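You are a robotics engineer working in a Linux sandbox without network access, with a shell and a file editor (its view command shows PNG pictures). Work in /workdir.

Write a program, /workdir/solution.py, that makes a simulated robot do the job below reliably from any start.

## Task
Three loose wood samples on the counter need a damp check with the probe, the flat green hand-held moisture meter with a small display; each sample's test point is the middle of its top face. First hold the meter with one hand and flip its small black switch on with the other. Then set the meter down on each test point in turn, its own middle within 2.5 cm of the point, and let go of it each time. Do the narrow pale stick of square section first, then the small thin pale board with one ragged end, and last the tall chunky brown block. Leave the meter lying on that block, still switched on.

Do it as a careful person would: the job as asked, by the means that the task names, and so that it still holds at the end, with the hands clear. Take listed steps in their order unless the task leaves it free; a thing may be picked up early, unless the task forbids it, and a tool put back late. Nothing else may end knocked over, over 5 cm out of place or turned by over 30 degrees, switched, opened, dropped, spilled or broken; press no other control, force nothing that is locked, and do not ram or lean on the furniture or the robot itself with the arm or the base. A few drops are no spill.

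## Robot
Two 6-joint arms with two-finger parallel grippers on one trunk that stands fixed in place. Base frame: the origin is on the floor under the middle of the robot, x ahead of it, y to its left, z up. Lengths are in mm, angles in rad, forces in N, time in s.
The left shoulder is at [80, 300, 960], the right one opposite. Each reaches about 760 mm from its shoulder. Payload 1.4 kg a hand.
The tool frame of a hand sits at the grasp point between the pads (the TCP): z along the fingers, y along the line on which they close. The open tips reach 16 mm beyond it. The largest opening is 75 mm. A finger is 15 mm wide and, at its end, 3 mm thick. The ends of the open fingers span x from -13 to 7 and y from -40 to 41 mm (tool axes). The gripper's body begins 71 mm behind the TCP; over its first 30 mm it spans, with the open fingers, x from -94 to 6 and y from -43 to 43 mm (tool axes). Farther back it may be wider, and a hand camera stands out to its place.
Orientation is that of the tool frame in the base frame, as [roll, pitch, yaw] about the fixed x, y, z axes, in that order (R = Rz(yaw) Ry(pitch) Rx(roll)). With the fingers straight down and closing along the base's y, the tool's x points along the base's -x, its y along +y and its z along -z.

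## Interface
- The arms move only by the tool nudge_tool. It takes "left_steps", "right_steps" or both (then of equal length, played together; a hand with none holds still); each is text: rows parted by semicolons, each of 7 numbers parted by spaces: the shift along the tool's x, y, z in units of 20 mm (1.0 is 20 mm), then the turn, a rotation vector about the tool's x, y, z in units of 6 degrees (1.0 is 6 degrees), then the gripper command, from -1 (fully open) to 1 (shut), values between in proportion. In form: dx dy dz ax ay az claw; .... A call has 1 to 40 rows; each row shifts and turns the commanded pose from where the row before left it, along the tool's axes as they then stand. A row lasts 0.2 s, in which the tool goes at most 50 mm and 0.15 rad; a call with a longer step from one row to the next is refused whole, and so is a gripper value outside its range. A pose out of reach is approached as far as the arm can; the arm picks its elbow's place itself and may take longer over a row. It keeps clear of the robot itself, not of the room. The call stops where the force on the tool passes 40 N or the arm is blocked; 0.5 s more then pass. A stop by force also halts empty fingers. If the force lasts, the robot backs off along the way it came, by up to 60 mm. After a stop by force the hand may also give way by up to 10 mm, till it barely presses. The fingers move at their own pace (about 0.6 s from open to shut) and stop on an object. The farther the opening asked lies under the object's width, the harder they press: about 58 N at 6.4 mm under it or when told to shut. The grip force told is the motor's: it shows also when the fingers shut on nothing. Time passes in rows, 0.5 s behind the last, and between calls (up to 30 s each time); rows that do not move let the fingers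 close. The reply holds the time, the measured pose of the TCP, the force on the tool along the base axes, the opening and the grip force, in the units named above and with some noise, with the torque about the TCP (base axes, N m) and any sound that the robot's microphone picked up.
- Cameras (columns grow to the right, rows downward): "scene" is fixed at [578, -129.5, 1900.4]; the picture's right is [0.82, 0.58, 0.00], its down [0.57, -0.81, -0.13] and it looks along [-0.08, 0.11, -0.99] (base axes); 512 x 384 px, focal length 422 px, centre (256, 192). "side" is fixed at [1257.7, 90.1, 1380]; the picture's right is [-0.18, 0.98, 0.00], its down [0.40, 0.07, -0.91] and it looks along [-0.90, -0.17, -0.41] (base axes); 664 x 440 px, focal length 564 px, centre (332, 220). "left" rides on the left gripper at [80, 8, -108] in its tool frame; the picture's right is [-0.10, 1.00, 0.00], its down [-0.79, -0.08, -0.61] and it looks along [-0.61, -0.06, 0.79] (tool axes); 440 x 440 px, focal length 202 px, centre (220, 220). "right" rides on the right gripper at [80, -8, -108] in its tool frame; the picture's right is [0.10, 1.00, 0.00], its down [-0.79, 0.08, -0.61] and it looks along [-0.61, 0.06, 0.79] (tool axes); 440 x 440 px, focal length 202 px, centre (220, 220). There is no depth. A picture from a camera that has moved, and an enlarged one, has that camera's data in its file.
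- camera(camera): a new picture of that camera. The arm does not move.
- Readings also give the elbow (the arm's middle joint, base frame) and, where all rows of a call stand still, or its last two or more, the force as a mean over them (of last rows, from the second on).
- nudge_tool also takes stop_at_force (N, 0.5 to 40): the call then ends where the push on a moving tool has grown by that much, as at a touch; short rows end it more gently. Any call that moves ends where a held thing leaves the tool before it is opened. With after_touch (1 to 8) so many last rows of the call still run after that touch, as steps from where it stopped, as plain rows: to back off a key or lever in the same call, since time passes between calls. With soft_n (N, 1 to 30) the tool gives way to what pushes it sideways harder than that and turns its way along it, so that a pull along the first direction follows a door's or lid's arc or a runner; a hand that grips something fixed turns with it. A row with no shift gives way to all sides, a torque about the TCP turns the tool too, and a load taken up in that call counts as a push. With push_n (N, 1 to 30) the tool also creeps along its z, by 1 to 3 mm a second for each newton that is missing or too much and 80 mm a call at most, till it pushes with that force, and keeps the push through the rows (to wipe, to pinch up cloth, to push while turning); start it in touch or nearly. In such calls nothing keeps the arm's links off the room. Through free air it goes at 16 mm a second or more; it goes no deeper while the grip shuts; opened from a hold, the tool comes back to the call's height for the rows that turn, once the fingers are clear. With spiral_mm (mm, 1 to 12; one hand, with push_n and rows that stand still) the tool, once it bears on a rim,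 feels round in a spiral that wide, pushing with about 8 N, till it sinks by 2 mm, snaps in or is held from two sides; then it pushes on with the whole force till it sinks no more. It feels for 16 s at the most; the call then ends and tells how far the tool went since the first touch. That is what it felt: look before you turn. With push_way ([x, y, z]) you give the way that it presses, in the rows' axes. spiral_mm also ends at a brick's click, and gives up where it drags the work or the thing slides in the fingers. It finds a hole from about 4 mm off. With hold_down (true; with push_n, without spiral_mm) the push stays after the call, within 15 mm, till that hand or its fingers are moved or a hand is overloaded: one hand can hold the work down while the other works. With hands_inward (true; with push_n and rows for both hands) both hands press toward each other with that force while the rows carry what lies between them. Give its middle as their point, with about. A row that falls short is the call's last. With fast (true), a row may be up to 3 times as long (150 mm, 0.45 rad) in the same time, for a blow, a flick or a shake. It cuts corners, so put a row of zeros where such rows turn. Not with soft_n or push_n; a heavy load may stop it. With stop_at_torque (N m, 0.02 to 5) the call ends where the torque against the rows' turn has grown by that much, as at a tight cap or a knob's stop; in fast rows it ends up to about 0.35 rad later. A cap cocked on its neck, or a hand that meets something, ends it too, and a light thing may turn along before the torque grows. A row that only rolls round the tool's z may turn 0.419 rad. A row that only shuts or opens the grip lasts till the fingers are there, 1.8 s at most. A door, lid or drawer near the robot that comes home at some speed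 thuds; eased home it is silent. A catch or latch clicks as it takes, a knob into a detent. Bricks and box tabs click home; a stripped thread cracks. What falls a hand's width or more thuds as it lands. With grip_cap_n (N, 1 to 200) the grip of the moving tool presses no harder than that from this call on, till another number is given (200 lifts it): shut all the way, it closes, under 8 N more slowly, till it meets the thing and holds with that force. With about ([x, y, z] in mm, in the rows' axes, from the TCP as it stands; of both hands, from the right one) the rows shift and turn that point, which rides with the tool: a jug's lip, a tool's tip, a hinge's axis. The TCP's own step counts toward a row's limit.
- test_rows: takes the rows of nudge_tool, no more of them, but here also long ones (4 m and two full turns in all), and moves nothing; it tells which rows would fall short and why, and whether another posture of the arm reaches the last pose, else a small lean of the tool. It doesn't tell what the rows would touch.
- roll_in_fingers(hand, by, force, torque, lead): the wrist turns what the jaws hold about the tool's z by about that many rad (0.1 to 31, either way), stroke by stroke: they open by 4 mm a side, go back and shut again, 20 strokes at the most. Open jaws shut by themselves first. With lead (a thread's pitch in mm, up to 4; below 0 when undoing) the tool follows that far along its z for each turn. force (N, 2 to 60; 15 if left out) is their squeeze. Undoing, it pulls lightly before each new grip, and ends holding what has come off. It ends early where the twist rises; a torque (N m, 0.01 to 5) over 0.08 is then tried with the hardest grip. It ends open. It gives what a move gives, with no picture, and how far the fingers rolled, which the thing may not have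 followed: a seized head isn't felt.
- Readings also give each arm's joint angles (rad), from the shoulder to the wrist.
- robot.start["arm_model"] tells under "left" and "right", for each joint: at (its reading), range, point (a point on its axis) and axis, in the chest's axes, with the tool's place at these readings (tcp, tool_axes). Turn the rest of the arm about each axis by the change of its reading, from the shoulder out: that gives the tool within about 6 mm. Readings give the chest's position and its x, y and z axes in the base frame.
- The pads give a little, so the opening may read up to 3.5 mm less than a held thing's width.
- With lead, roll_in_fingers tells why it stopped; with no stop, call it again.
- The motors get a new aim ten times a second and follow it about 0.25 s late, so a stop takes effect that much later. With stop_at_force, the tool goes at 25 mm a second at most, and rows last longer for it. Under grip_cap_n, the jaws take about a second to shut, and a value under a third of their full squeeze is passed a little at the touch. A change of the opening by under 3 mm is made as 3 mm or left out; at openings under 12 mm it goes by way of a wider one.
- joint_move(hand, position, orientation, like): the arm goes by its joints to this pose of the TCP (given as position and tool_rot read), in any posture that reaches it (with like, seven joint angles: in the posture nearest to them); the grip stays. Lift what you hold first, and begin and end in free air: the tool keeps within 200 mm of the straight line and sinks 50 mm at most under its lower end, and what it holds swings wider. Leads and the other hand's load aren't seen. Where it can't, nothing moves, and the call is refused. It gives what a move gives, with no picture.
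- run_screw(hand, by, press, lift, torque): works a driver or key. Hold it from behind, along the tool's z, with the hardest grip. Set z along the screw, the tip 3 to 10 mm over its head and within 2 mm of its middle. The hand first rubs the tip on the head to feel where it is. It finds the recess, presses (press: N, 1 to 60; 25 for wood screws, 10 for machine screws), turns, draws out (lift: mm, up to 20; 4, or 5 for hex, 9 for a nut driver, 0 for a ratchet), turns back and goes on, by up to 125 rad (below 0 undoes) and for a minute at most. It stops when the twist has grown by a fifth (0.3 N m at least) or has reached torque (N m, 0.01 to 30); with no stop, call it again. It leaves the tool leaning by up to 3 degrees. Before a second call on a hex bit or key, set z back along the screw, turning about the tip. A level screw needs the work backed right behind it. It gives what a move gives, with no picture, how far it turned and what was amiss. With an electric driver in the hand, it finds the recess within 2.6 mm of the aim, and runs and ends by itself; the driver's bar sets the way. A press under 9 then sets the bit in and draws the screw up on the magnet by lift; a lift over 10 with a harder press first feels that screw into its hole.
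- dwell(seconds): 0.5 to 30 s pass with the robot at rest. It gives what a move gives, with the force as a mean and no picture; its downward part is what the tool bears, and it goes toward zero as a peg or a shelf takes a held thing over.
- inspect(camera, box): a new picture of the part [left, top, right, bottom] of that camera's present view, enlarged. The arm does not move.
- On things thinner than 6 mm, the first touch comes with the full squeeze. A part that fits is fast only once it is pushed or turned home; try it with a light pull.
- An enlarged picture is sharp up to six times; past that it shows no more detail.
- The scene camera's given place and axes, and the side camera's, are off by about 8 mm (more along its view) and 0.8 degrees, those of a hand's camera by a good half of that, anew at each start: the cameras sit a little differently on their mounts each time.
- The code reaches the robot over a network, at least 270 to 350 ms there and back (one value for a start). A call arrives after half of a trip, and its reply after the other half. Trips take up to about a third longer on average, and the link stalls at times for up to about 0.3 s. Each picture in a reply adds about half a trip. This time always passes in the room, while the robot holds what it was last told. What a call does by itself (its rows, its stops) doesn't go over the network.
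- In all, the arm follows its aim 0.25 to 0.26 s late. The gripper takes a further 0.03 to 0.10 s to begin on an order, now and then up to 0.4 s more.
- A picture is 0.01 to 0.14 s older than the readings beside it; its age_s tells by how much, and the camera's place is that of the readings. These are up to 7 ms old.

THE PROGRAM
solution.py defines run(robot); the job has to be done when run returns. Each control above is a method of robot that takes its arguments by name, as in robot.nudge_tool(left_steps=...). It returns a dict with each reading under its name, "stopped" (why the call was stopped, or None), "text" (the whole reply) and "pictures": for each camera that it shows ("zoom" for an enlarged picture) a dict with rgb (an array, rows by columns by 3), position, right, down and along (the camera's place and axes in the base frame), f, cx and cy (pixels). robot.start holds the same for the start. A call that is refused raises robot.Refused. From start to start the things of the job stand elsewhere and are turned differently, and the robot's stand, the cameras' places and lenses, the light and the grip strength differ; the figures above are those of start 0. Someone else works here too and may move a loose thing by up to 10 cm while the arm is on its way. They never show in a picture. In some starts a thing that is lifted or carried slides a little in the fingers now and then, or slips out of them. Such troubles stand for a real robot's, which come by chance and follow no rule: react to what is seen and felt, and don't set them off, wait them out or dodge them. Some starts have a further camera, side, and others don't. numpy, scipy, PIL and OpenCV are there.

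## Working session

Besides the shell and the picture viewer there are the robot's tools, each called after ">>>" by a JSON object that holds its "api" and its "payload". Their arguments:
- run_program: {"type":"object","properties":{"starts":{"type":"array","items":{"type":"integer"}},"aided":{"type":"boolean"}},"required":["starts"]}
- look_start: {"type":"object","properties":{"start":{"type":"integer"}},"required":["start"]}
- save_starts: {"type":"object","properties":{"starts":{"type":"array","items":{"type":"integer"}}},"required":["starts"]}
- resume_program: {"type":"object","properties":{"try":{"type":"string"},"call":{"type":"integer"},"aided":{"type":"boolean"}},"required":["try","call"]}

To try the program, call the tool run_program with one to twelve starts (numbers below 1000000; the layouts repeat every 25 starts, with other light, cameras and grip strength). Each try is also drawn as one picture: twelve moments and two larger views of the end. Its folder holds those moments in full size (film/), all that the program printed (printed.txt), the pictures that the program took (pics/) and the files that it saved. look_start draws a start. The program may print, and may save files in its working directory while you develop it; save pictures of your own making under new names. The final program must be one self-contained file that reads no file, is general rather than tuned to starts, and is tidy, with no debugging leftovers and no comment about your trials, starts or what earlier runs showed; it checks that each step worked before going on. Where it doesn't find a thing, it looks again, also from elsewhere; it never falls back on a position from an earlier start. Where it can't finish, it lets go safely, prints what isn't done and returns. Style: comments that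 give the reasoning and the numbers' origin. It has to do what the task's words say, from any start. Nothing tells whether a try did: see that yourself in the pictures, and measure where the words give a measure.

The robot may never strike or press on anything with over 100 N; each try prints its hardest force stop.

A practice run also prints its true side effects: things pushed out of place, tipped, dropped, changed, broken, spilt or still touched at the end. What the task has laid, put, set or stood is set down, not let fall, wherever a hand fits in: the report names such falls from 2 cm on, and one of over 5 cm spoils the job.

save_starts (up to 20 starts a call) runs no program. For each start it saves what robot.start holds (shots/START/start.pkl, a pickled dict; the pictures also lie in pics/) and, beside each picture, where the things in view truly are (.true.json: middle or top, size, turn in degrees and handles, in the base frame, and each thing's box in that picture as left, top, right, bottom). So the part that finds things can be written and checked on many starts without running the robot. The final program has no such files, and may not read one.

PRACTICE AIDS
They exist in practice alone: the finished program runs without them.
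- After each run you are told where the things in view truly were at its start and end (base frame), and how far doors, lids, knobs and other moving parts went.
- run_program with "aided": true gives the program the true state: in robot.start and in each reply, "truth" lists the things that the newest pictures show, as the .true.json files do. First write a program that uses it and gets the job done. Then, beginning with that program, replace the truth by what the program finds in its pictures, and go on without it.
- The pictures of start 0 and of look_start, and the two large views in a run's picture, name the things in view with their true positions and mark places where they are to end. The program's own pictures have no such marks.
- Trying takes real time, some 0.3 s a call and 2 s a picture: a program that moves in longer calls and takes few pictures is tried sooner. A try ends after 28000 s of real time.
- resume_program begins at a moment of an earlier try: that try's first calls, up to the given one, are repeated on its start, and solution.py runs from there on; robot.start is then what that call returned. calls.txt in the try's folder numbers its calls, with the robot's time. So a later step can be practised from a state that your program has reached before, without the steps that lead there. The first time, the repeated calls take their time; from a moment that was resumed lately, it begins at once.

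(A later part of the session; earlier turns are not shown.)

```bash
cd /workdir; cut -c1-150 runs/007_start6/log.txt | head -210
```

```text
   1.7       l 5 at [305.  302.  984.4] lag [ 1.  -1.   4.7] F [-0.6, 0.2, -2.3] w 75.0
   3.6       l 5 at [ 315.7  308.1 1041.3] lag [-0.3  0.8  0.5] F [1.1, -0.8, 1.0] w 75.0
   3.6       pic 0 left switch -0.0
   3.6    fit 0 left tips 0.85 [-4.5  2.6 -4.3 -0.1 -0.   0.1]
   6.5       l 8 at [ 289.4  361.3 1101.1] lag [-0.  -0.8 -0.9] F [0.9, -1.8, 4.2] w 75.0
   8.3       r 5 at [ 305.2 -300.5  983.9] lag [0.8 0.6 5.1] F [-0.7, 0.1, -2.8] w 75.0
  10.1       r 5 at [ 314.4 -309.5 1041.6] lag [ 0.7 -0.7  0.5] F [1.7, 0.9, 2.0] w 75.0
  10.1       pic 1 right switch -0.0
  10.1    fit 1 right tips 0.84 [-8.  -5.5  3.   0.  -0.  -0. ]
  13.0       r 8 at [ 288.9 -359.9 1104.1] lag [ 1.4 -0.6 -3.1] F [0.5, 0.4, 3.1] w 75.0
  13.0 survey
  13.0       pic 2 scene switch -0.0
  13.0       pic 3 scene switch -0.0
  13.0    fit 3 scene meter 0.37 [-1.6 -0.9 -1.6  0.3 -0.3 -4.6]
  13.0    fit 3 scene meter 0.94 [ 3.   1.1 -9.3 -0.9 -0.1  0.6]
  13.0       pic 4 scene switch -0.0
  13.0    fit 4 scene stick 0.91 [ 0.8  0.9 -6.5  0.1 -0.2 -0.2]
  13.0       pic 5 scene switch -0.0
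  13.0    fit 5 scene board 0.88 [ 1.1 -0.6 -5.7  0.  -0.  -1.6]
  13.0       pic 6 scene switch -0.0
  13.0    fit 6 scene block 0.77 [-4.6  0.3 -9.2 -0.1  0.4  1.3]
  13.0   err stick [2. 3. 0.] board [5. 2. 0.] block [6. 3. 0.] meter [4. 3. 0.]
  13.0   under None | board at [ -44. -124.   19.] tilt 0 sw -0.0
  13.0 pick left 15
  23.3       l 20 at [488.  158.6 979.2] lag [-0.4 -1.9  0.3] F [-0.4, 1.1, 0.1] w 75.0
  23.3       pic 7 left switch -0.0
  23.3    fit 7 left meter 0.88 [-3.4 -2.7 -2.6  0.3  0.3 -0.8]
  25.9       l 2 at [507.  157.9 953.5] lag [ 0.3  1.2 -2.1] F [-5.1, 0.7, -2.1] w 75.0
  25.9       pic 8 left switch -0.0
  25.9    fit 8 left meter 0.90 [ 0.7  1.1  0.2 -0.2  0.  -0. ]
  28.0       l 4 at [508.1 158.3 936.7] lag [-0.1  2.1  4.8] F [8.1, -3.7, 2.6] w 75.0
  29.1       l 1 at [506.6 160.  933.5] lag [-0.8  2.1 -4.4] F [-6.9, 1.9, -1.4] w 75.0
  29.1       pic 9 left switch -0.0
  29.1    fit 9 left meter 0.87 [ 0.2  0.2  0.1  0.2 -0.1  0.2]
  31.1       l 3 at [509.9 159.1 921.7] lag [-0.8  1.3 -6.6] F [-0.3, 0.6, 3.3] w 75.0
  32.1       l 1 at [508.5 158.1 919.4] lag [-1.   1.1  4.6] F [8.6, -2.7, 0.7] w 75.0
  32.1       pic 10 left switch -0.0
  32.1    fit 10 left meter 0.80 [-0.2 -1.5  0.9 -0.6  0.1 -0.5]
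  33.6       l 1 at [505.3 161.  918.9] lag [-0.4  0.8  6.6] F [1.6, -0.2, -1.6] w 75.0
  34.7       l 1 at [509.2 158.2 922.5] lag [ 1.6  0.2 -2.1] F [-8.8, 3.5, -1.9] w 75.0
  36.6       l 2 at [510.3 158.8 923.1] lag [ 0.5 -0.4 -2.7] F [-5.8, 1.6, 0.6] w 52.6
  36.6       pic 11 left switch -0.0
  36.6    fit 11 left meter 0.80 [ 0.3 -0.  -0.7  0.4 -0.1 -0.4]
  39.3       l 7 at [508.  159.4 955.3] lag [ 1.9 -0.7  9.8] F [-3.0, 1.8, -5.0] w 52.6
  39.3       pic 12 left switch -0.0
  39.3    fit 12 left meter 0.85 [ 0.1 -0.  -0.2  0.2 -0.  -0.1]
  39.3   held [ 22.3   0.   23.9  -0.8 154.6  -0.8] skew [-0.7 -0.3 -0.9] shift [2.2 3.2 1.4] w 52.6
  39.3 flip left right
  41.8       l 4 at [503.8 193.4 968.4] lag [-0.5  1.7  9.2] F [6.3, -1.6, 0.1] w 52.6
  41.8       pic 13 left switch -0.0
  41.8    fit 13 left meter 0.74 [ 0.  -0.   0.1 -0.4 -0.2  0. ]
  44.0       r 2 at [ 291.  -356.7 1104.7] lag [ 1.5 -0.6 -2.3] F [1.3, 0.5, 3.3] w 0.0
  52.4       r 38 at [ 377.6  129.  1001.1] lag [ 0.3 -0.4 -4.6] F [0.5, -0.1, 2.1] w 0.0
  52.4       pic 14 right switch -0.0
  52.4    fit 14 right meter 0.77 [ 1.2  3.4 18.   1.3 -3.7  1. ]
  55.6       r 9 at [403.2 170.4 990.3] lag [2.8 2.3 0.9] F [-1.8, -4.1, 0.5] w 0.0
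  56.7       r 1 at [403.  172.3 988.1] lag [1.6 2.3 0. ] F [-2.1, -2.9, 1.4] w 0.0
  57.7       r 1 at [403.1 172.4 988.8] lag [ 1.8 -0.  14.6] F [-0.7, -2.2, -2.6] w 0.0
  57.7       pic 15 right switch -0.0
  57.7    fit 15 right meter 0.69 [-3.4  3.8  1.8  0.5 -0.5 -1.6]
  60.4       r 7 at [414.7 203.3 987.9] lag [ 1.1  2.1 -3.9] F [-4.2, -8.4, 1.2] w 0.0
  61.4       r 1 at [414.3 204.8 982.6] lag [ 0.7  1.7 -3.5] F [-2.4, -5.4, 1.4] w 0.0
  61.4       pic 16 right switch -0.0
  61.4    fit 16 right meter 0.80 [-0.6  2.1  0.5  0.5  0.   0.4]
  62.9       r 1 at [415.8 204.1 980.2] lag [ 2.1 -0.5 -4.9] F [-1.1, 0.3, 1.5] w 0.0
  62.9       pic 17 right switch -0.0
  62.9    fit 17 right meter 0.76 [ 2.4 -1.1 -0.   0.4  0.   0.5]
  64.6       r 2 at [418.8 203.6 980. ] lag [ 1.7 -1.3 -6.7] F [-0.3, -0.4, 2.4] w 0.0
  64.6       pic 18 right switch -0.0
  64.6       pic 19 left switch -0.0
  66.7       r 2 at [420.8 202.9 978.9] lag [ 3.  -0.7 -4.9] F [-1.8, -1.6, 1.5] w 0.0
  66.7       pic 20 right switch -0.0
  66.7       pic 21 left switch -0.0
  68.8       r 2 at [423.5 203.1 975.9] lag [ 4.5 -1.3 -1.7] F [-3.6, -4.0, 0.5] w 0.0
  68.8       pic 22 right switch 0.0
  68.8       pic 23 left switch 0.0
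  71.0       r 2 at [425.4 202.7 976.5] lag [ 6.7 -3.5 11.1] F [-2.8, -1.7, -2.1] w 0.0
  71.0       pic 24 right switch 0.0
  71.0       pic 25 left switch 0.0
  73.4       r 3 at [426.5 202.4 976.2] lag [10.9 -4.9 12.8] F [-2.4, -2.1, -1.5] w 0.0
  73.4       pic 26 right switch 0.1
  73.4       pic 27 left switch 0.1
  75.7       r 3 at [429.8 201.1 976.2] lag [14.7 -5.4 11.5] F [-5.7, -4.6, -0.5] w 0.0
  75.7       pic 28 right switch 0.1
  75.7       pic 29 left switch 0.2
  78.1       r 3 at [433.3 200.6 976.4] lag [18.5 -7.1 13.7] F [-4.1, -2.7, 0.9] w 0.0
  78.1       pic 30 right switch 0.2
  78.1       pic 31 left switch 0.3
  80.7       r 3 at [437.8 201.  976.3] lag [20.  -9.4 16.3] F [-8.9, -6.0, -0.1] w 0.0
  80.7       pic 32 right switch 0.4
  80.7       pic 33 left switch 0.4
  83.0       r 3 at [439.8 200.3 977.7] lag [ 21.  -11.5  26.6] F [-3.6, -0.5, -2.8] w 0.0
  83.0       pic 34 right switch 0.7
  83.0       pic 35 left switch 0.7
  85.8       r 5 at [429.5 190.3 998. ] lag [ 1.4 -3.5 11.2] F [2.8, 4.5, -2.5] w 0.0
  87.9       r 6 at [404.6 170.8 995.8] lag [-1.4 -1.1  5.4] F [2.0, 2.8, -1.4] w 0.0
  87.9       pic 36 right switch 0.7
  87.9    fit 36 right meter 0.74 [ 0.7 -4.6  0.4 -1.   0.2 -0.2]
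  90.4       r 6 at [ 379.9  128.4 1010.3] lag [-0.8 -2.6  1.8] F [1.4, 3.2, -2.2] w 0.0
  99.0       r 39 at [ 289.3 -360.1 1100.9] lag [-2.3 -0.7  3.3] F [0.5, 1.6, -3.0] w 0.0
 100.6       r 2 at [ 287.9 -359.9 1101.9] lag [-0.9 -0.9  2.3] F [-0.1, -0.1, -3.1] w 74.8
 100.6       pic 37 left switch 0.5
 100.6    fit 37 left meter 0.74 [ 0.  -0.  -0.  -0.  -0.1  0.1]
 100.6 sight_sample left stick [487.6 379.3 938.    0.    0.  -12. ]
 104.2       l 7 at [ 465.2  277.5 1005.8] lag [-3.5  0.7  6.2] F [4.9, -0.8, 0.1] w 52.6
 104.2       pic 38 left switch 0.5
 104.2    fit 38 left meter 0.81 [-0.1 -0.2 -0.1 -0.2  0.1 -0.2]
 104.2       pic 39 left switch 0.5
 104.2    fit 39 left stick 0.86 [ 2.5  3.1 -3.6 -0.1 -1.2  0.1]
 104.2 set_down left [487.6 379.3 938.    0.    0.  -12. ] stick
 107.5       l 7 at [508.8 373.9 994.3] lag [1.1 1.5 3.8] F [-8.7, -3.0, -4.2] w 52.6
 107.5       pic 40 left switch 0.5
 107.5    fit 40 left meter 0.76 [-0.   0.   0.   0.1 -0.2 -0. ]
 107.5 touch_down left [487.6 379.3 938.    0.    0.  -12. ]
 109.6       l 4 at [509.  374.3 975.2] lag [1.2 1.8 9.2] F [7.7, 0.8, 1.0] w 52.6
 110.6       l 1 at [507.9 374.5 974. ] lag [3.6 2.2 2.1] F [-5.4, -2.5, -3.6] w 52.6
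 111.6       l 1 at [511.3 375.6 973.7] lag [4.5 2.  2.8] F [-4.7, -1.5, -2.4] w 52.6
 112.6       l 1 at [510.7 374.8 974.2] lag [0.2 0.9 4.6] F [-1.2, 0.2, -1.7] w 52.6
 113.8       l 2 at [508.3 374.2 967.2] lag [1.2 1.3 6.4] F [4.6, 1.0, 1.5] w 52.6
 115.0       l 2 at [507.6 374.4 966.1] lag [1.9 1.1 4.5] F [1.7, 1.0, 0.6] w 52.6
 116.3       l 2 at [507.6 374.9 965.9] lag [1.9 0.6 1.7] F [6.3, 1.0, 4.6] w 52.6
 117.5       l 2 at [507.8 374.3 965.4] lag [ 1.7  1.2 -0.8] F [7.1, 1.4, 6.2] w 52.6
 118.6       l 1 at [507.8 374.9 965.9] lag [1.7 0.6 4.7] F [-0.8, -0.3, -2.3] w 52.6
 118.6   down [-1.8 -0.1  4.2  0.2 -0.1 -0.1]
 120.0       l 2 at [507.7 374.6 967.4] lag [1.8 0.9 3.2] F [-2.4, -1.6, -1.8] w 74.7
 122.5       l 8 at [ 508.6  374.8 1011. ] lag [ 1.3  0.8 -1.2] F [-8.9, -3.0, -5.2] w 74.7
 126.5       l 16 at [ 287.7  360.6 1105.5] lag [ 1.1 -0.1 -0.8] F [0.7, -2.3, 4.1] w 74.7
 126.5 survey
 126.5       pic 41 scene switch 0.4
 126.5       pic 42 scene switch 0.4
 126.5    fit 42 scene meter 0.39 [-1.6  1.4  5.9  0.1 -0.3 -4.1]
 126.5    fit 42 scene meter 0.82 [-3.9 -7.6 25.5  2.5 -0.4  0.8]
 126.5       pic 43 scene switch 0.4
 126.5    fit 43 scene stick 0.74 [-0.1  0.4 -0.6 -0.  -0.   0. ]
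 126.5       pic 44 scene switch 0.4
 126.5    fit 44 scene board 0.88 [ 1.5 -0.1 -6.8  0.  -0.  -0. ]
 126.5       pic 45 scene switch 0.4
 126.5    fit 45 scene block 0.27 [-1.8  2.5 -2.4  0.  -0.1 -1.3]
 126.5       pic 46 scene switch 0.4
 126.5    fit 46 scene block 0.90 [-3.7 -1.1 -6.5  0.5  0.3  0.9]
 126.5   err stick [1. 3. 0.] board [5. 2. 0.] block [6. 4. 0.] meter [2. 3. 0.]
 126.5   under stick | stick at [ 1. -3.  0.] tilt 0 sw 0.4
 126.5 pick left 21
 134.9       l 13 at [ 470.3  382.5 1017.6] lag [ 1.5 -1.3 -0.8] F [-3.1, -0.8, -1.6] w 74.7
 134.9       pic 47 left switch 0.4
 134.9    fit 47 left meter 0.82 [ 2.5 -4.5  1.8 -0.8  0.6 -0.3]
 137.7       l 2 at [491.2 380.8 993.4] lag [ 1.1  0.3 -1. ] F [-8.0, -2.1, -4.2] w 74.7
 138.8       l 1 at [488.1 381.  993.7] lag [-3.2  1.7  3.1] F [9.0, 2.8, 3.8] w 74.7
 138.8       pic 48 left switch 0.4
 138.8    fit 48 left meter 0.87 [ 0.3 -0.1  1.   0.1  0.1  0.4]
 140.9       l 4 at [485.5 382.1 971.2] lag [ 0.1  1.2 -1. ] F [2.9, 0.2, 1.3] w 74.7
 142.0       l 1 at [487.4 381.7 969.7] lag [ 3.8  1.4 -0.1] F [-4.2, -1.0, -1.2] w 74.7
 142.0       pic 49 left switch 0.4
 142.0    fit 49 left meter 0.88 [-0.2  0.2 -0.4  0.1  0.1 -0.1]
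 143.9       l 3 at [490.2 383.1 959.2] lag [-0.6 -0.7 -5.8] F [-0.1, -0.3, 2.2] w 74.7
 144.9       l 1 at [487.6 381.9 955.5] lag [ 0.4 -1.6  6.4] F [4.5, 0.9, 0.2] w 74.7
 145.9       l 1 at [487.6 380.5 956.1] lag [ 2.1 -1.5  5.3] F [-1.1, -0.6, -1.5] w 74.7
 145.9       pic 50 left switch 0.4
 145.9    fit 50 left meter 0.84 [ 0.4 -0.3  0.5  0.5 -0.  -0.2]
 147.6       l 1 at [489.  381.9 961.5] lag [ 1.6 -1.2  5.8] F [6.1, 3.5, 0.2] w 74.7
 148.6       l 1 at [488.8 382.  957.5] lag [ 0.5 -2.1 -1.9] F [2.7, 2.3, 2.0] w 74.7
 150.5       l 2 at [488.4 381.1 956.3] lag [ 0.9 -1.2 -0.7] F [-0.8, 0.3, -1.0] w 52.8
 150.5       pic 51 left switch 0.3
 150.5    fit 51 left meter 0.79 [ 0.1 -0.5  0.1 -0.1  0.1 -0.1]
 153.2       l 7 at [487.5 379.9 991.8] lag [2.3 0.1 5.6] F [-4.1, -1.4, -3.7] w 52.8
 153.2       pic 52 left switch 0.3
 153.2    fit 52 left meter 0.81 [ 0.2  0.2 -0.   0.2 -0.1  0.2]
 153.2   held [  4.9  -0.   18.2   0.2 150.1  -0.2] skew [-0.5  0.  -1.1] shift [-1.6  4.5  2.6] w 52.8
 153.2 sight_sample left board [448.6  35.6 919.    0.    0.   18. ]
 157.3    !! {} stopped in row 8 (left hand): the held thing left the tool; the commanded pose is now the measured one
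 157.3       l 16 at [476.1 264.7 986.2] lag [0. 0. 0.] F [-0.4, -0.5, 0.1] w 0.0
 157.3 PRINT trouble: the left hand was stopped: stopped in row 8 (left hand): the held thing left the tool; the commanded pose is now the measured on
 157.3 withdraw
 157.3 Traceback (most recent call last):
  File "solution.py", line 964, in work
    self.transfer()
    ~~~~~~~~~~~~~^^
  File "solution.py", line 941, in transfer
    self.deliver(hand)
    ~~~~~~~~~~~~^^^^^^
  File "solution.py", line 932, in deliver
    if support and not self.sight_sample(hand, support, rest):
                       ~~~~~~~~~~~~~~~~~^^^^^^^^^^^^^^^^^^^^^
  File "solution.py", line 1034, in g
    r=f(self,*a,**k)
  File "solution.py", line 849, in sight_sample
    self.travel(hand, max(options, key=lambda option: option[0])[1])
    ~~~~~~~~~~~^^^^^^^^^^^^^^^^^^^^^^^^^^^^^^^^^^^^^^^^^^^^^^^^^^^^^
  File "solution.py", line 780, in travel
    hand.follow(hand.joints(best[1]))
    ~~~~~~~~~~~^^^^^^^^^^^^^^^^^^^^^^
  File "solution.py", line 443, in follow
    moved, taken_up = self.command(aims)
                      ~~~~~~~~~~~~^^^^^^
  File "solution.py", line 1012, in command
    try: return _cmd(self,aims)
                ~~~~^^^^^^^^^^^
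  File "solution.py", line 431, in command
    raise Trouble("the %s hand was stopped: %s" % (self.name, reply["stopped"]))
<run_path>.Trouble: the left hand was stopped: stopped in row 8 (left hand): the held thing left the tool; the commanded pose is now the measured one

During handling of the above exception, another exception occurred:

Traceback (most recent call last):
  File "solution.py", line 1058, in run
    try: _run(robot)
         ~~~~^^^^^^^
  File "solution.py", line 971, in run
    Job(robot).work()
    ~~~~~~~~~~~~~~~^^
```

```bash
cd /workdir; ls; ls dev runs; cat dev/build.sh; wc -l dev/p*.py
```

```text
__pycache__
dev
pics
runs
shots
solution.py
start0
dev:
base.py
build.sh
col.py
core.py
cs.py
dbg.py
e1.py
e2.py
e3.py
fr.py
kin.py
lib.py
m0.png
m18.png
m9.png
mont.py
motion.py
old
p1_geometry.py
p2_vision.py
p3_hand.py
p4_plan.py
p5_job.py
reach.py
rect.py
summ.py
t.png
t1.py
t2.png
t_flipgeo.py
t_flipgeo2.py
t_fr.py
t_green.py
t_hand.py
t_plan.py
t_scene.py
t_scene2.py
t_tips.py
t_tips2.py
tile.py
tips.py
wrap.py

runs:
003_start0
004_start0
005_start2
006_start1
006_start10
006_start11
006_start12
006_start13
006_start3
006_start4
006_start5
006_start6
006_start7
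006_start8
006_start9
007_start6
#!/bin/bash
cd /workdir/dev
if [ "$1" = final ]; then cat p[1-5]_*.py > ../solution.py; else (cat p[1-5]_*.py dbg.py; echo "VERBOSE=${1:-0}"; cat wrap.py) > ../solution.py; fi
python3 -m py_compile ../solution.py
   86 dev/p1_geometry.py
  251 dev/p2_vision.py
  159 dev/p3_hand.py
  237 dev/p4_plan.py
  238 dev/p5_job.py
  971 total
```

```bash
cd /workdir/dev; cat p1_geometry.py p2_vision.py
```

```text
import cv2
import numpy as np
from scipy.ndimage import maximum_filter, uniform_filter1d
from scipy.spatial.transform import Rotation

DEG = np.pi / 180
HANDS = ("left", "right")
COUNTER_Z = 900.0


def pose(place=(0, 0, 0), turn=(0, 0, 0)):
    T = np.eye(4)
    T[:3, :3] = Rotation.from_rotvec(np.array(turn, float)).as_matrix()
    T[:3, 3] = place
    return T


def flat(x, y, z, yaw):
    return pose((x, y, z), (0, 0, yaw))


def apply(T, points):
    return np.asarray(points, float) @ np.swapaxes(T[..., :3, :3], -1, -2) + T[..., None, :3, 3]


def shifted(T, by):
    return pose(by) @ T


def rotvec(T):
    return Rotation.from_matrix(T[:3, :3]).as_rotvec()


def yaw_of(T):
    return np.arctan2(T[1, 0], T[0, 0])


inv = np.linalg.inv


def tilted(tilt):
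    return pose(turn=(0, np.pi - tilt, 0))


# ---------------------------------------------------------------- kinematics
BASE = {"left": np.array([60.0, 300.0, 960.0]), "right": np.array([60.0, -300.0, 960.0])}
SHOULDER, UPPER, FORE, FORE_BEND, WRIST = 20.0, 264.0, 252.2, 0.2404, 74.1
WRIST_IN_TOOL = np.array([-44.0, 0.0, -166.2])
JOINT_MIN = np.array([-2.5, -1.536, 0.035, -1.536, -1.536, -2.06])
JOINT_MAX = np.array([2.5, 2.059, 3.054, 1.536, 1.536, 2.06])


def joints_for(hand, T):
    R = T[..., :3, :3]
    w = T[..., :3, 3] + R @ WRIST_IN_TOOL - BASE[hand]
    swing = np.arctan2(w[..., 1], w[..., 0])
    out = np.stack([np.cos(swing), np.sin(swing), 0 * swing], -1)
    side = np.stack([-np.sin(swing), np.cos(swing), 0 * swing], -1)
    z = R[..., 2]
    pitch = np.arctan2((z * out).sum(-1), z[..., 2]) % (2 * np.pi)
    pitch = np.where(pitch > 1.6 * np.pi, pitch - 2 * np.pi, pitch)
    wave = np.arcsin(np.clip((z * side).sum(-1), -1, 1))
    under = np.cos(pitch)[..., None] * out - np.sin(pitch)[..., None] * np.array([0, 0, 1.0])
    roll = np.arctan2(-(R[..., 1] * under).sum(-1), (R[..., 0] * under).sum(-1))
    r = np.hypot(w[..., 0], w[..., 1]) - SHOULDER - WRIST * np.sin(pitch)
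    h = w[..., 2] - WRIST * np.cos(pitch)
    span = np.hypot(r, h)
    bend = np.arccos(np.clip((span ** 2 - UPPER ** 2 - FORE ** 2) / (2 * UPPER * FORE), -1, 1))
    lean = np.arctan2(r, h) - np.arctan2(FORE * np.sin(bend), UPPER + FORE * np.cos(bend))
    elbow = bend + FORE_BEND
    return np.stack([swing, lean, elbow, pitch - lean - elbow, wave, roll], -1), span


def tool_at(hand, q):
    swing, lean, elbow, nod, wave, roll = q
    T = (pose(BASE[hand], (0, 0, swing)) @ pose((SHOULDER, 0, 0), (0, lean, 0))
         @ pose((0, 0, UPPER), (0, elbow, 0))
         @ pose((-FORE * np.sin(FORE_BEND), 0, FORE * np.cos(FORE_BEND)), (0, nod, 0))
         @ pose((0, 0, WRIST), (-wave, 0, 0)) @ pose(turn=(0, 0, roll)))
    return T @ pose(-WRIST_IN_TOOL)


def slack(hand, T):
    q, span = joints_for(hand, T)
    room = np.minimum(q - JOINT_MIN, JOINT_MAX - q).min(-1)
    return np.minimum(UPPER + FORE - span, 100 * room)


# ---------------------------------------------------------------- shapes
def meter_ring(inset, z):
    rear = [(-61 + (11 - inset) * np.cos(a), 10.3 + (11 - inset) * np.sin(a), z) for a in np.linspace(np.pi, 1.65, 6)]
    front = [(49 + (9 - inset) * np.cos(a), 17 + (9 - inset) * np.sin(a), z) for a in np.linspace(np.pi / 2, 0, 6)]
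    half = np.array(rear + [(-6, 26 - inset, z)] + front)
    return np.vstack([half, half[::-1] * (1, -1, 1)])


SHELL = np.vstack([meter_ring(*ring) for ring in ((0, 13.5), (0, 19), (0.7, 21.5), (2.5, 23.3), (5, 24))])
DISPLAY = np.array([(5.5, -19, 24.5), (31.7, -19, 24.5), (31.7, 19, 24.5), (5.5, 19, 24.5)])
FINGER_OUTLINE = np.array([(-32.3, 38, -20), (-19.3, 38, 1), (-10.2, 38, 11.3), (-6, 38, 16), (5.7, 38, 16),
                           (4.7, 41.5, 15.5), (5.5, 43.5, 0), (6, 46.2, -20)])
SIZE = {"stick": (140.0, 38.0, 38.0), "board": (120.0, 60.0, 19.0), "block": (100.0, 51.0, 80.0)}


def box_corners(size, grow=0.0):
    """Corners of a box whose frame is the middle of its top face."""
    x, y = size[0] / 2 + grow, size[1] / 2 + grow
    return np.array([(a * x, b * y, z) for z in (0, -size[2]) for a, b in ((1, 1), (-1, 1), (-1, -1), (1, -1))])


# ---------------------------------------------------------------- pictures
def sample(image, pixels, outside=None):
    uv = np.asarray(pixels, np.float32)
    border = dict(borderMode=cv2.BORDER_REPLICATE) if outside is None else dict(borderValue=(outside,) * 4)
    values = cv2.remap(image, uv.reshape(-1, uv.shape[-2], 2), None, cv2.INTER_LINEAR, **border)
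    return values.reshape(uv.shape[:-1] + image.shape[2:])


class View:
    def __init__(self, picture, T=None):
        self.rgb = picture["rgb"]
        self.f, self.centre = picture["f"], np.array([picture["cx"], picture["cy"]]) - 0.5
        self.T = T
        if T is None:
            self.T = pose(picture["position"])
            self.T[:3, :3] = Rotation.from_matrix(np.array([picture[k] for k in ("right", "down", "along")]).T).as_matrix()
        soft = cv2.GaussianBlur(self.rgb.astype(np.float32), (0, 0), 1.0)
        r, g, b = cv2.split(soft)
        self.tone = np.log(soft + 20)
        self.green = (g - np.maximum(r, b)) / (g + 30)
        self.hidden = np.zeros(g.shape, np.uint8)

    def local(self, points):
        return (np.asarray(points, float) - self.T[:3, 3]) @ self.T[:3, :3]

    def project(self, points):
        c = self.local(points)
        return self.centre + self.f * c[..., :2] / np.maximum(c[..., 2:], 5.0)

    def on_plane(self, pixels, z):
        d = (np.asarray(pixels, float) - self.centre) / self.f
        rays = np.concatenate([d, np.ones_like(d[..., :1])], -1) @ self.T[:3, :3].T
        return self.T[:3, 3] + rays * (z - self.T[2, 3]) / rays[..., 2:]

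    def per_mm(self, T):
        return self.f / max(self.local(T[:3, 3])[2], 50)

    def hide(self, points):
        ring = cv2.convexHull(np.round(self.project(points)).astype(np.int32))
        cv2.fillConvexPoly(self.hidden, ring, 255)

    def free(self, pixels):
        return sample(self.hidden, pixels, 255) == 0

    def green_step(self, outer, inner):
        low, high = (np.clip(sample(self.green, px), -0.03, 0.10) for px in (outer, inner))
        return (high - low) / 0.10

    def bright_step(self, outer, inner):
        return (sample(self.tone, inner) - sample(self.tone, outer)).mean(-1) / 0.7

    def dark_step(self, outer, inner):
        return (sample(self.tone, outer) - sample(self.tone, inner))[..., 0] / 0.7

    def faint_step(self, outer, inner):
        step = uniform_filter1d(sample(self.tone, outer) - sample(self.tone, inner), 3, axis=0)
        size = np.linalg.norm(step, axis=-1)
        return size / (size + 0.08)


def along(view, T, line, closed=False):
    """Points every 5 px along a line of the model, with their normals in the picture."""
    line = np.vstack([line, line[:1]]) if closed else line
    steps = np.diff(view.project(apply(T, line)), axis=0)
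    length = np.linalg.norm(steps, axis=1) + 1e-6
    marks = np.r_[0, np.cumsum(np.minimum(length, 2000))]
    s = np.arange(2.5, marks[-1], 5)
    k = np.searchsorted(marks, s, "right") - 1
    share = (s - marks[k]) / np.diff(marks)[k]
    return line[k] + share[:, None] * np.diff(line, axis=0)[k], steps[k, ::-1] * (1, -1) / length[k, None]


def outline(view, T, vertices):
    order = cv2.convexHull(view.project(apply(T, vertices)).astype(np.float32), returnPoints=False)[:, 0]
    return along(view, T, vertices[order], closed=True)


def meter_edges(view, T):
    yield (*outline(view, T, SHELL), view.green_step)
    eye = apply(inv(T), [view.T[:3, 3]])[0] - DISPLAY.mean(0)
    if eye[2] > 0.12 * np.linalg.norm(eye):
        yield (*outline(view, T, DISPLAY), view.bright_step)


def finger_edges(view, T):
    yield (*along(view, T, FINGER_OUTLINE), view.dark_step)
    yield (*along(view, T, FINGER_OUTLINE[::-1] * (1, -1, 1)), view.dark_step)


def box_edges(size):
    corners = box_corners(size)

    def edges(view, T):
        eye = apply(inv(T), [view.T[:3, 3]])[0]
        faces = [eye[1] > size[1] / 2, eye[0] < -size[0] / 2, eye[1] < -size[1] / 2, eye[0] > size[0] / 2]
        for i in range(4):
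            j = (i + 1) % 4
            for a, b, seen in ((i, j, True), (i + 4, j + 4, faces[i]), (i, i + 4, faces[i] or faces[i - 1])):
                if seen:
                    yield (*along(view, T, corners[[a, b]]), view.faint_step)
    return edges


def search(view, T, edges, span, count=2):
    """The `count` best poses that shifting the model across the picture by up to `span` mm gives."""
    per_mm = view.per_mm(T)
    stride = max(1.5 * per_mm, 1.5)
    n = int(span * per_mm / stride)
    shifts = stride * np.mgrid[-n:n + 1, -n:n + 1].reshape(2, -1).T
    score = np.zeros(len(shifts))
    for points, normals, contrast in edges(view, T):
        if len(points):
            px, off = view.project(apply(T, points))[:, None] + shifts, stride * normals[:, None]
            score += np.where(view.free(px), np.clip(contrast(px + off, px - off), 0, 1), 0.25).sum(0)
    peaks = np.flatnonzero(score == maximum_filter(score.reshape(2 * n + 1, -1), 5).ravel())
    return [shifted(T, view.T[:3, :2] @ shifts[k] / per_mm) for k in peaks[np.argsort(-score[peaks])[:count]]]


def find_steps(view, T, edges, reach):
    found = []
    offsets = np.arange(-np.ceil(reach) - 2, np.ceil(reach) + 2.5)
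    for points, normals, contrast in edges(view, T):
        px = view.project(apply(T, points))
        keep = view.free(px + 2 * normals) & view.free(px - 2 * normals) if len(px) else []
        if not np.any(keep):
            continue
        points, normals, px = points[keep], normals[keep], px[keep]
        across = px[:, None] + offsets[:, None] * normals[:, None]
        step = contrast(across + 1.25 * normals[:, None], across - 1.25 * normals[:, None])
        k = 2 + (step * np.exp(-0.5 * (offsets / reach) ** 2))[:, 2:-2].argmax(1)
        near = np.maximum(np.take_along_axis(step, k[:, None] + np.arange(-2, 3), 1), 1e-3)
        offset = offsets[k] + near ** 4 @ np.arange(-2, 3) / (near ** 4).sum(1)
        found.append((points, normals, px + offset[:, None] * normals, np.clip(near[:, 2] / 0.5, 0, 1)))
    return [np.concatenate(part) for part in zip(*found)]


def fit(view, T, edges, guess, doubt):
    """Pull the model's edges onto the picture's. Returns the pose and the share of edge points that agree."""
    per_mm = view.per_mm(T)
    prior = 1 / np.square(doubt)
    for reach in (6, 4, 3, 2, 1.5, 1):
        reach = max(reach * per_mm, 2.5)
        steps = find_steps(view, T, edges, reach)
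        if not steps:
            return T, 0.0
        points, normals, seen, strength = steps
        scale = max(reach / 3, 1.0)
        for _ in range(3):
            c = view.local(apply(T, points))
            miss = ((seen - view.project(apply(T, points))) * normals).sum(1)
            pull = view.f / c[:, 2:] * np.c_[normals, -(normals * c[:, :2]).sum(1) / c[:, 2]]
            pull = pull @ view.T[:3, :3].T @ T[:3, :3]
            J = np.c_[pull, np.cross(points, pull)]
            weight = strength / (1 + (miss / scale) ** 2) ** 2 / (8 * scale ** 2)
            off = inv(guess) @ T
            d = np.linalg.solve(J.T @ (J * weight[:, None]) + np.diag(prior),
                                J.T @ (weight * miss) - prior * np.r_[off[:3, 3], rotvec(off)])
            T = T @ pose(d[:3], d[3:])
    return T, agreement(view, T, edges)


def agreement(view, T, edges):
    """Share of the visible edge points whose strongest step nearby is the model's; chance gives about 0.2."""
    within = max(1.5, 0.7 * view.per_mm(T))
    steps = find_steps(view, T, edges, 5 * within)
    if not steps:
        return 0.0
    points, normals, seen, strength = steps
    miss = ((seen - view.project(apply(T, points))) * normals).sum(1)
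    return (strength * (np.abs(miss) < within)).sum() / (len(miss) + 10)


def locate(view, guess, edges, span, doubt):
    ray = guess[:3, 3] - view.T[:3, 3]
    starts = [T for k in (-0.06, 0, 0.06) for T in search(view, shifted(guess, k * ray), edges, span)] if span else [guess]
    return max((fit(view, T, edges, guess, doubt) for T in starts), key=lambda found: found[1])


# ---------------------------------------------------------------- the counter from above
AREA_MIDDLE, AREA_HALF, CELL = np.array([560.0, 30.0]), np.array([280.0, 520.0]), 2.0


def from_above(view, image, z, yaw, shape):
    """The picture as a map of the plane at height z, turned by yaw; also the map's frame (cells to mm)."""
    frame = flat(*AREA_MIDDLE, z, yaw) @ pose((-CELL * (shape[0] - 1) / 2, -CELL * (shape[1] - 1) / 2, 0))
    lens = np.array([[view.f, 0, view.centre[0]], [0, view.f, view.centre[1]], [0, 0, 1]])
    warp = lens @ (inv(view.T) @ frame)[:3, [0, 1, 3]] @ np.diag([CELL, CELL, 1])
    return cv2.warpPerspective(image, warp, shape, flags=cv2.INTER_LINEAR | cv2.WARP_INVERSE_MAP), frame


def against_counter(view):
    """How much lighter, redder and yellower than the bare counter nearby each pixel is."""
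    tone = from_above(view, view.tone, COUNTER_Z, 0, (140, 400))[0].reshape(-1, 3)
    counter = np.median(tone[tone[:, 0] - tone[:, 2] > 0.15], 0)
    mix = np.float32([(1 / 3, 1, 0), (1 / 3, -1, 1), (1 / 3, 0, -1)])
    off = (view.tone - counter) @ mix
    for limit in (0.25, 0.1):
        bare = np.all(np.abs(off) < (limit, 0.035, 0.08), -1).astype(np.float32)[..., None]
        spread = 70 * view.per_mm(pose((*AREA_MIDDLE, COUNTER_Z)))
        mean = cv2.GaussianBlur(np.dstack([off * bare, bare]), (0, 0), spread)
        off = off - mean[..., :3] / (mean[..., 3:] + 0.02)
    return off


def box_candidates(view, name, count=3):
    light, red, yellow = cv2.split(against_counter(view))
    if name == "block":
        like = np.clip((red - 0.015) / 0.04, 0, 1) * (red < 0.22) * np.clip((light + 0.4) / 0.2, 0, 1)
    else:
        like = np.clip((light - 0.01) / 0.06, 0, 1) * (np.abs(red) < 0.07) * (np.abs(yellow) < 0.11)
    layers = np.dstack([light, 3 * red, yellow, like]).astype(np.float32)
    long, wide = (int(round(s / CELL)) for s in SIZE[name][:2])
    found = []
    for yaw in np.arange(0, np.pi, 5 * DEG):
        image, frame = from_above(view, layers, COUNTER_Z + SIZE[name][2], yaw, (560, 560))
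        score = cv2.blur(image[..., 3], (long - 2, wide - 2)) ** 3
        for axis, window, half in ((0, (long * 4 // 5, 1), wide // 2), (1, (1, wide * 4 // 5), long // 2)):
            line = cv2.blur(image[..., :3], window)
            step = cv2.transform((np.roll(line, 1, axis) - np.roll(line, -1, axis)) ** 2, np.ones((1, 3))) ** 0.5
            step = cv2.dilate(step / (step + 0.04), np.ones((3, 3)))
            score *= np.roll(step, half, axis) * np.roll(step, -half, axis)
        rows, columns = np.nonzero((score == cv2.dilate(score, np.ones((15, 15)))) & (score > 0.005))
        found += [(score[r, c], frame @ pose((CELL * c, CELL * r, 0))) for r, c in zip(rows, columns)]
    best = []
    for score, T in sorted(found, key=lambda f: -f[0]):
        if np.all(np.abs(T[:2, 3] - AREA_MIDDLE) < AREA_HALF) and all(np.linalg.norm((T - B)[:2, 3]) > 25 for _, B in best):
            best.append((score, T))
    return best[:count]
```

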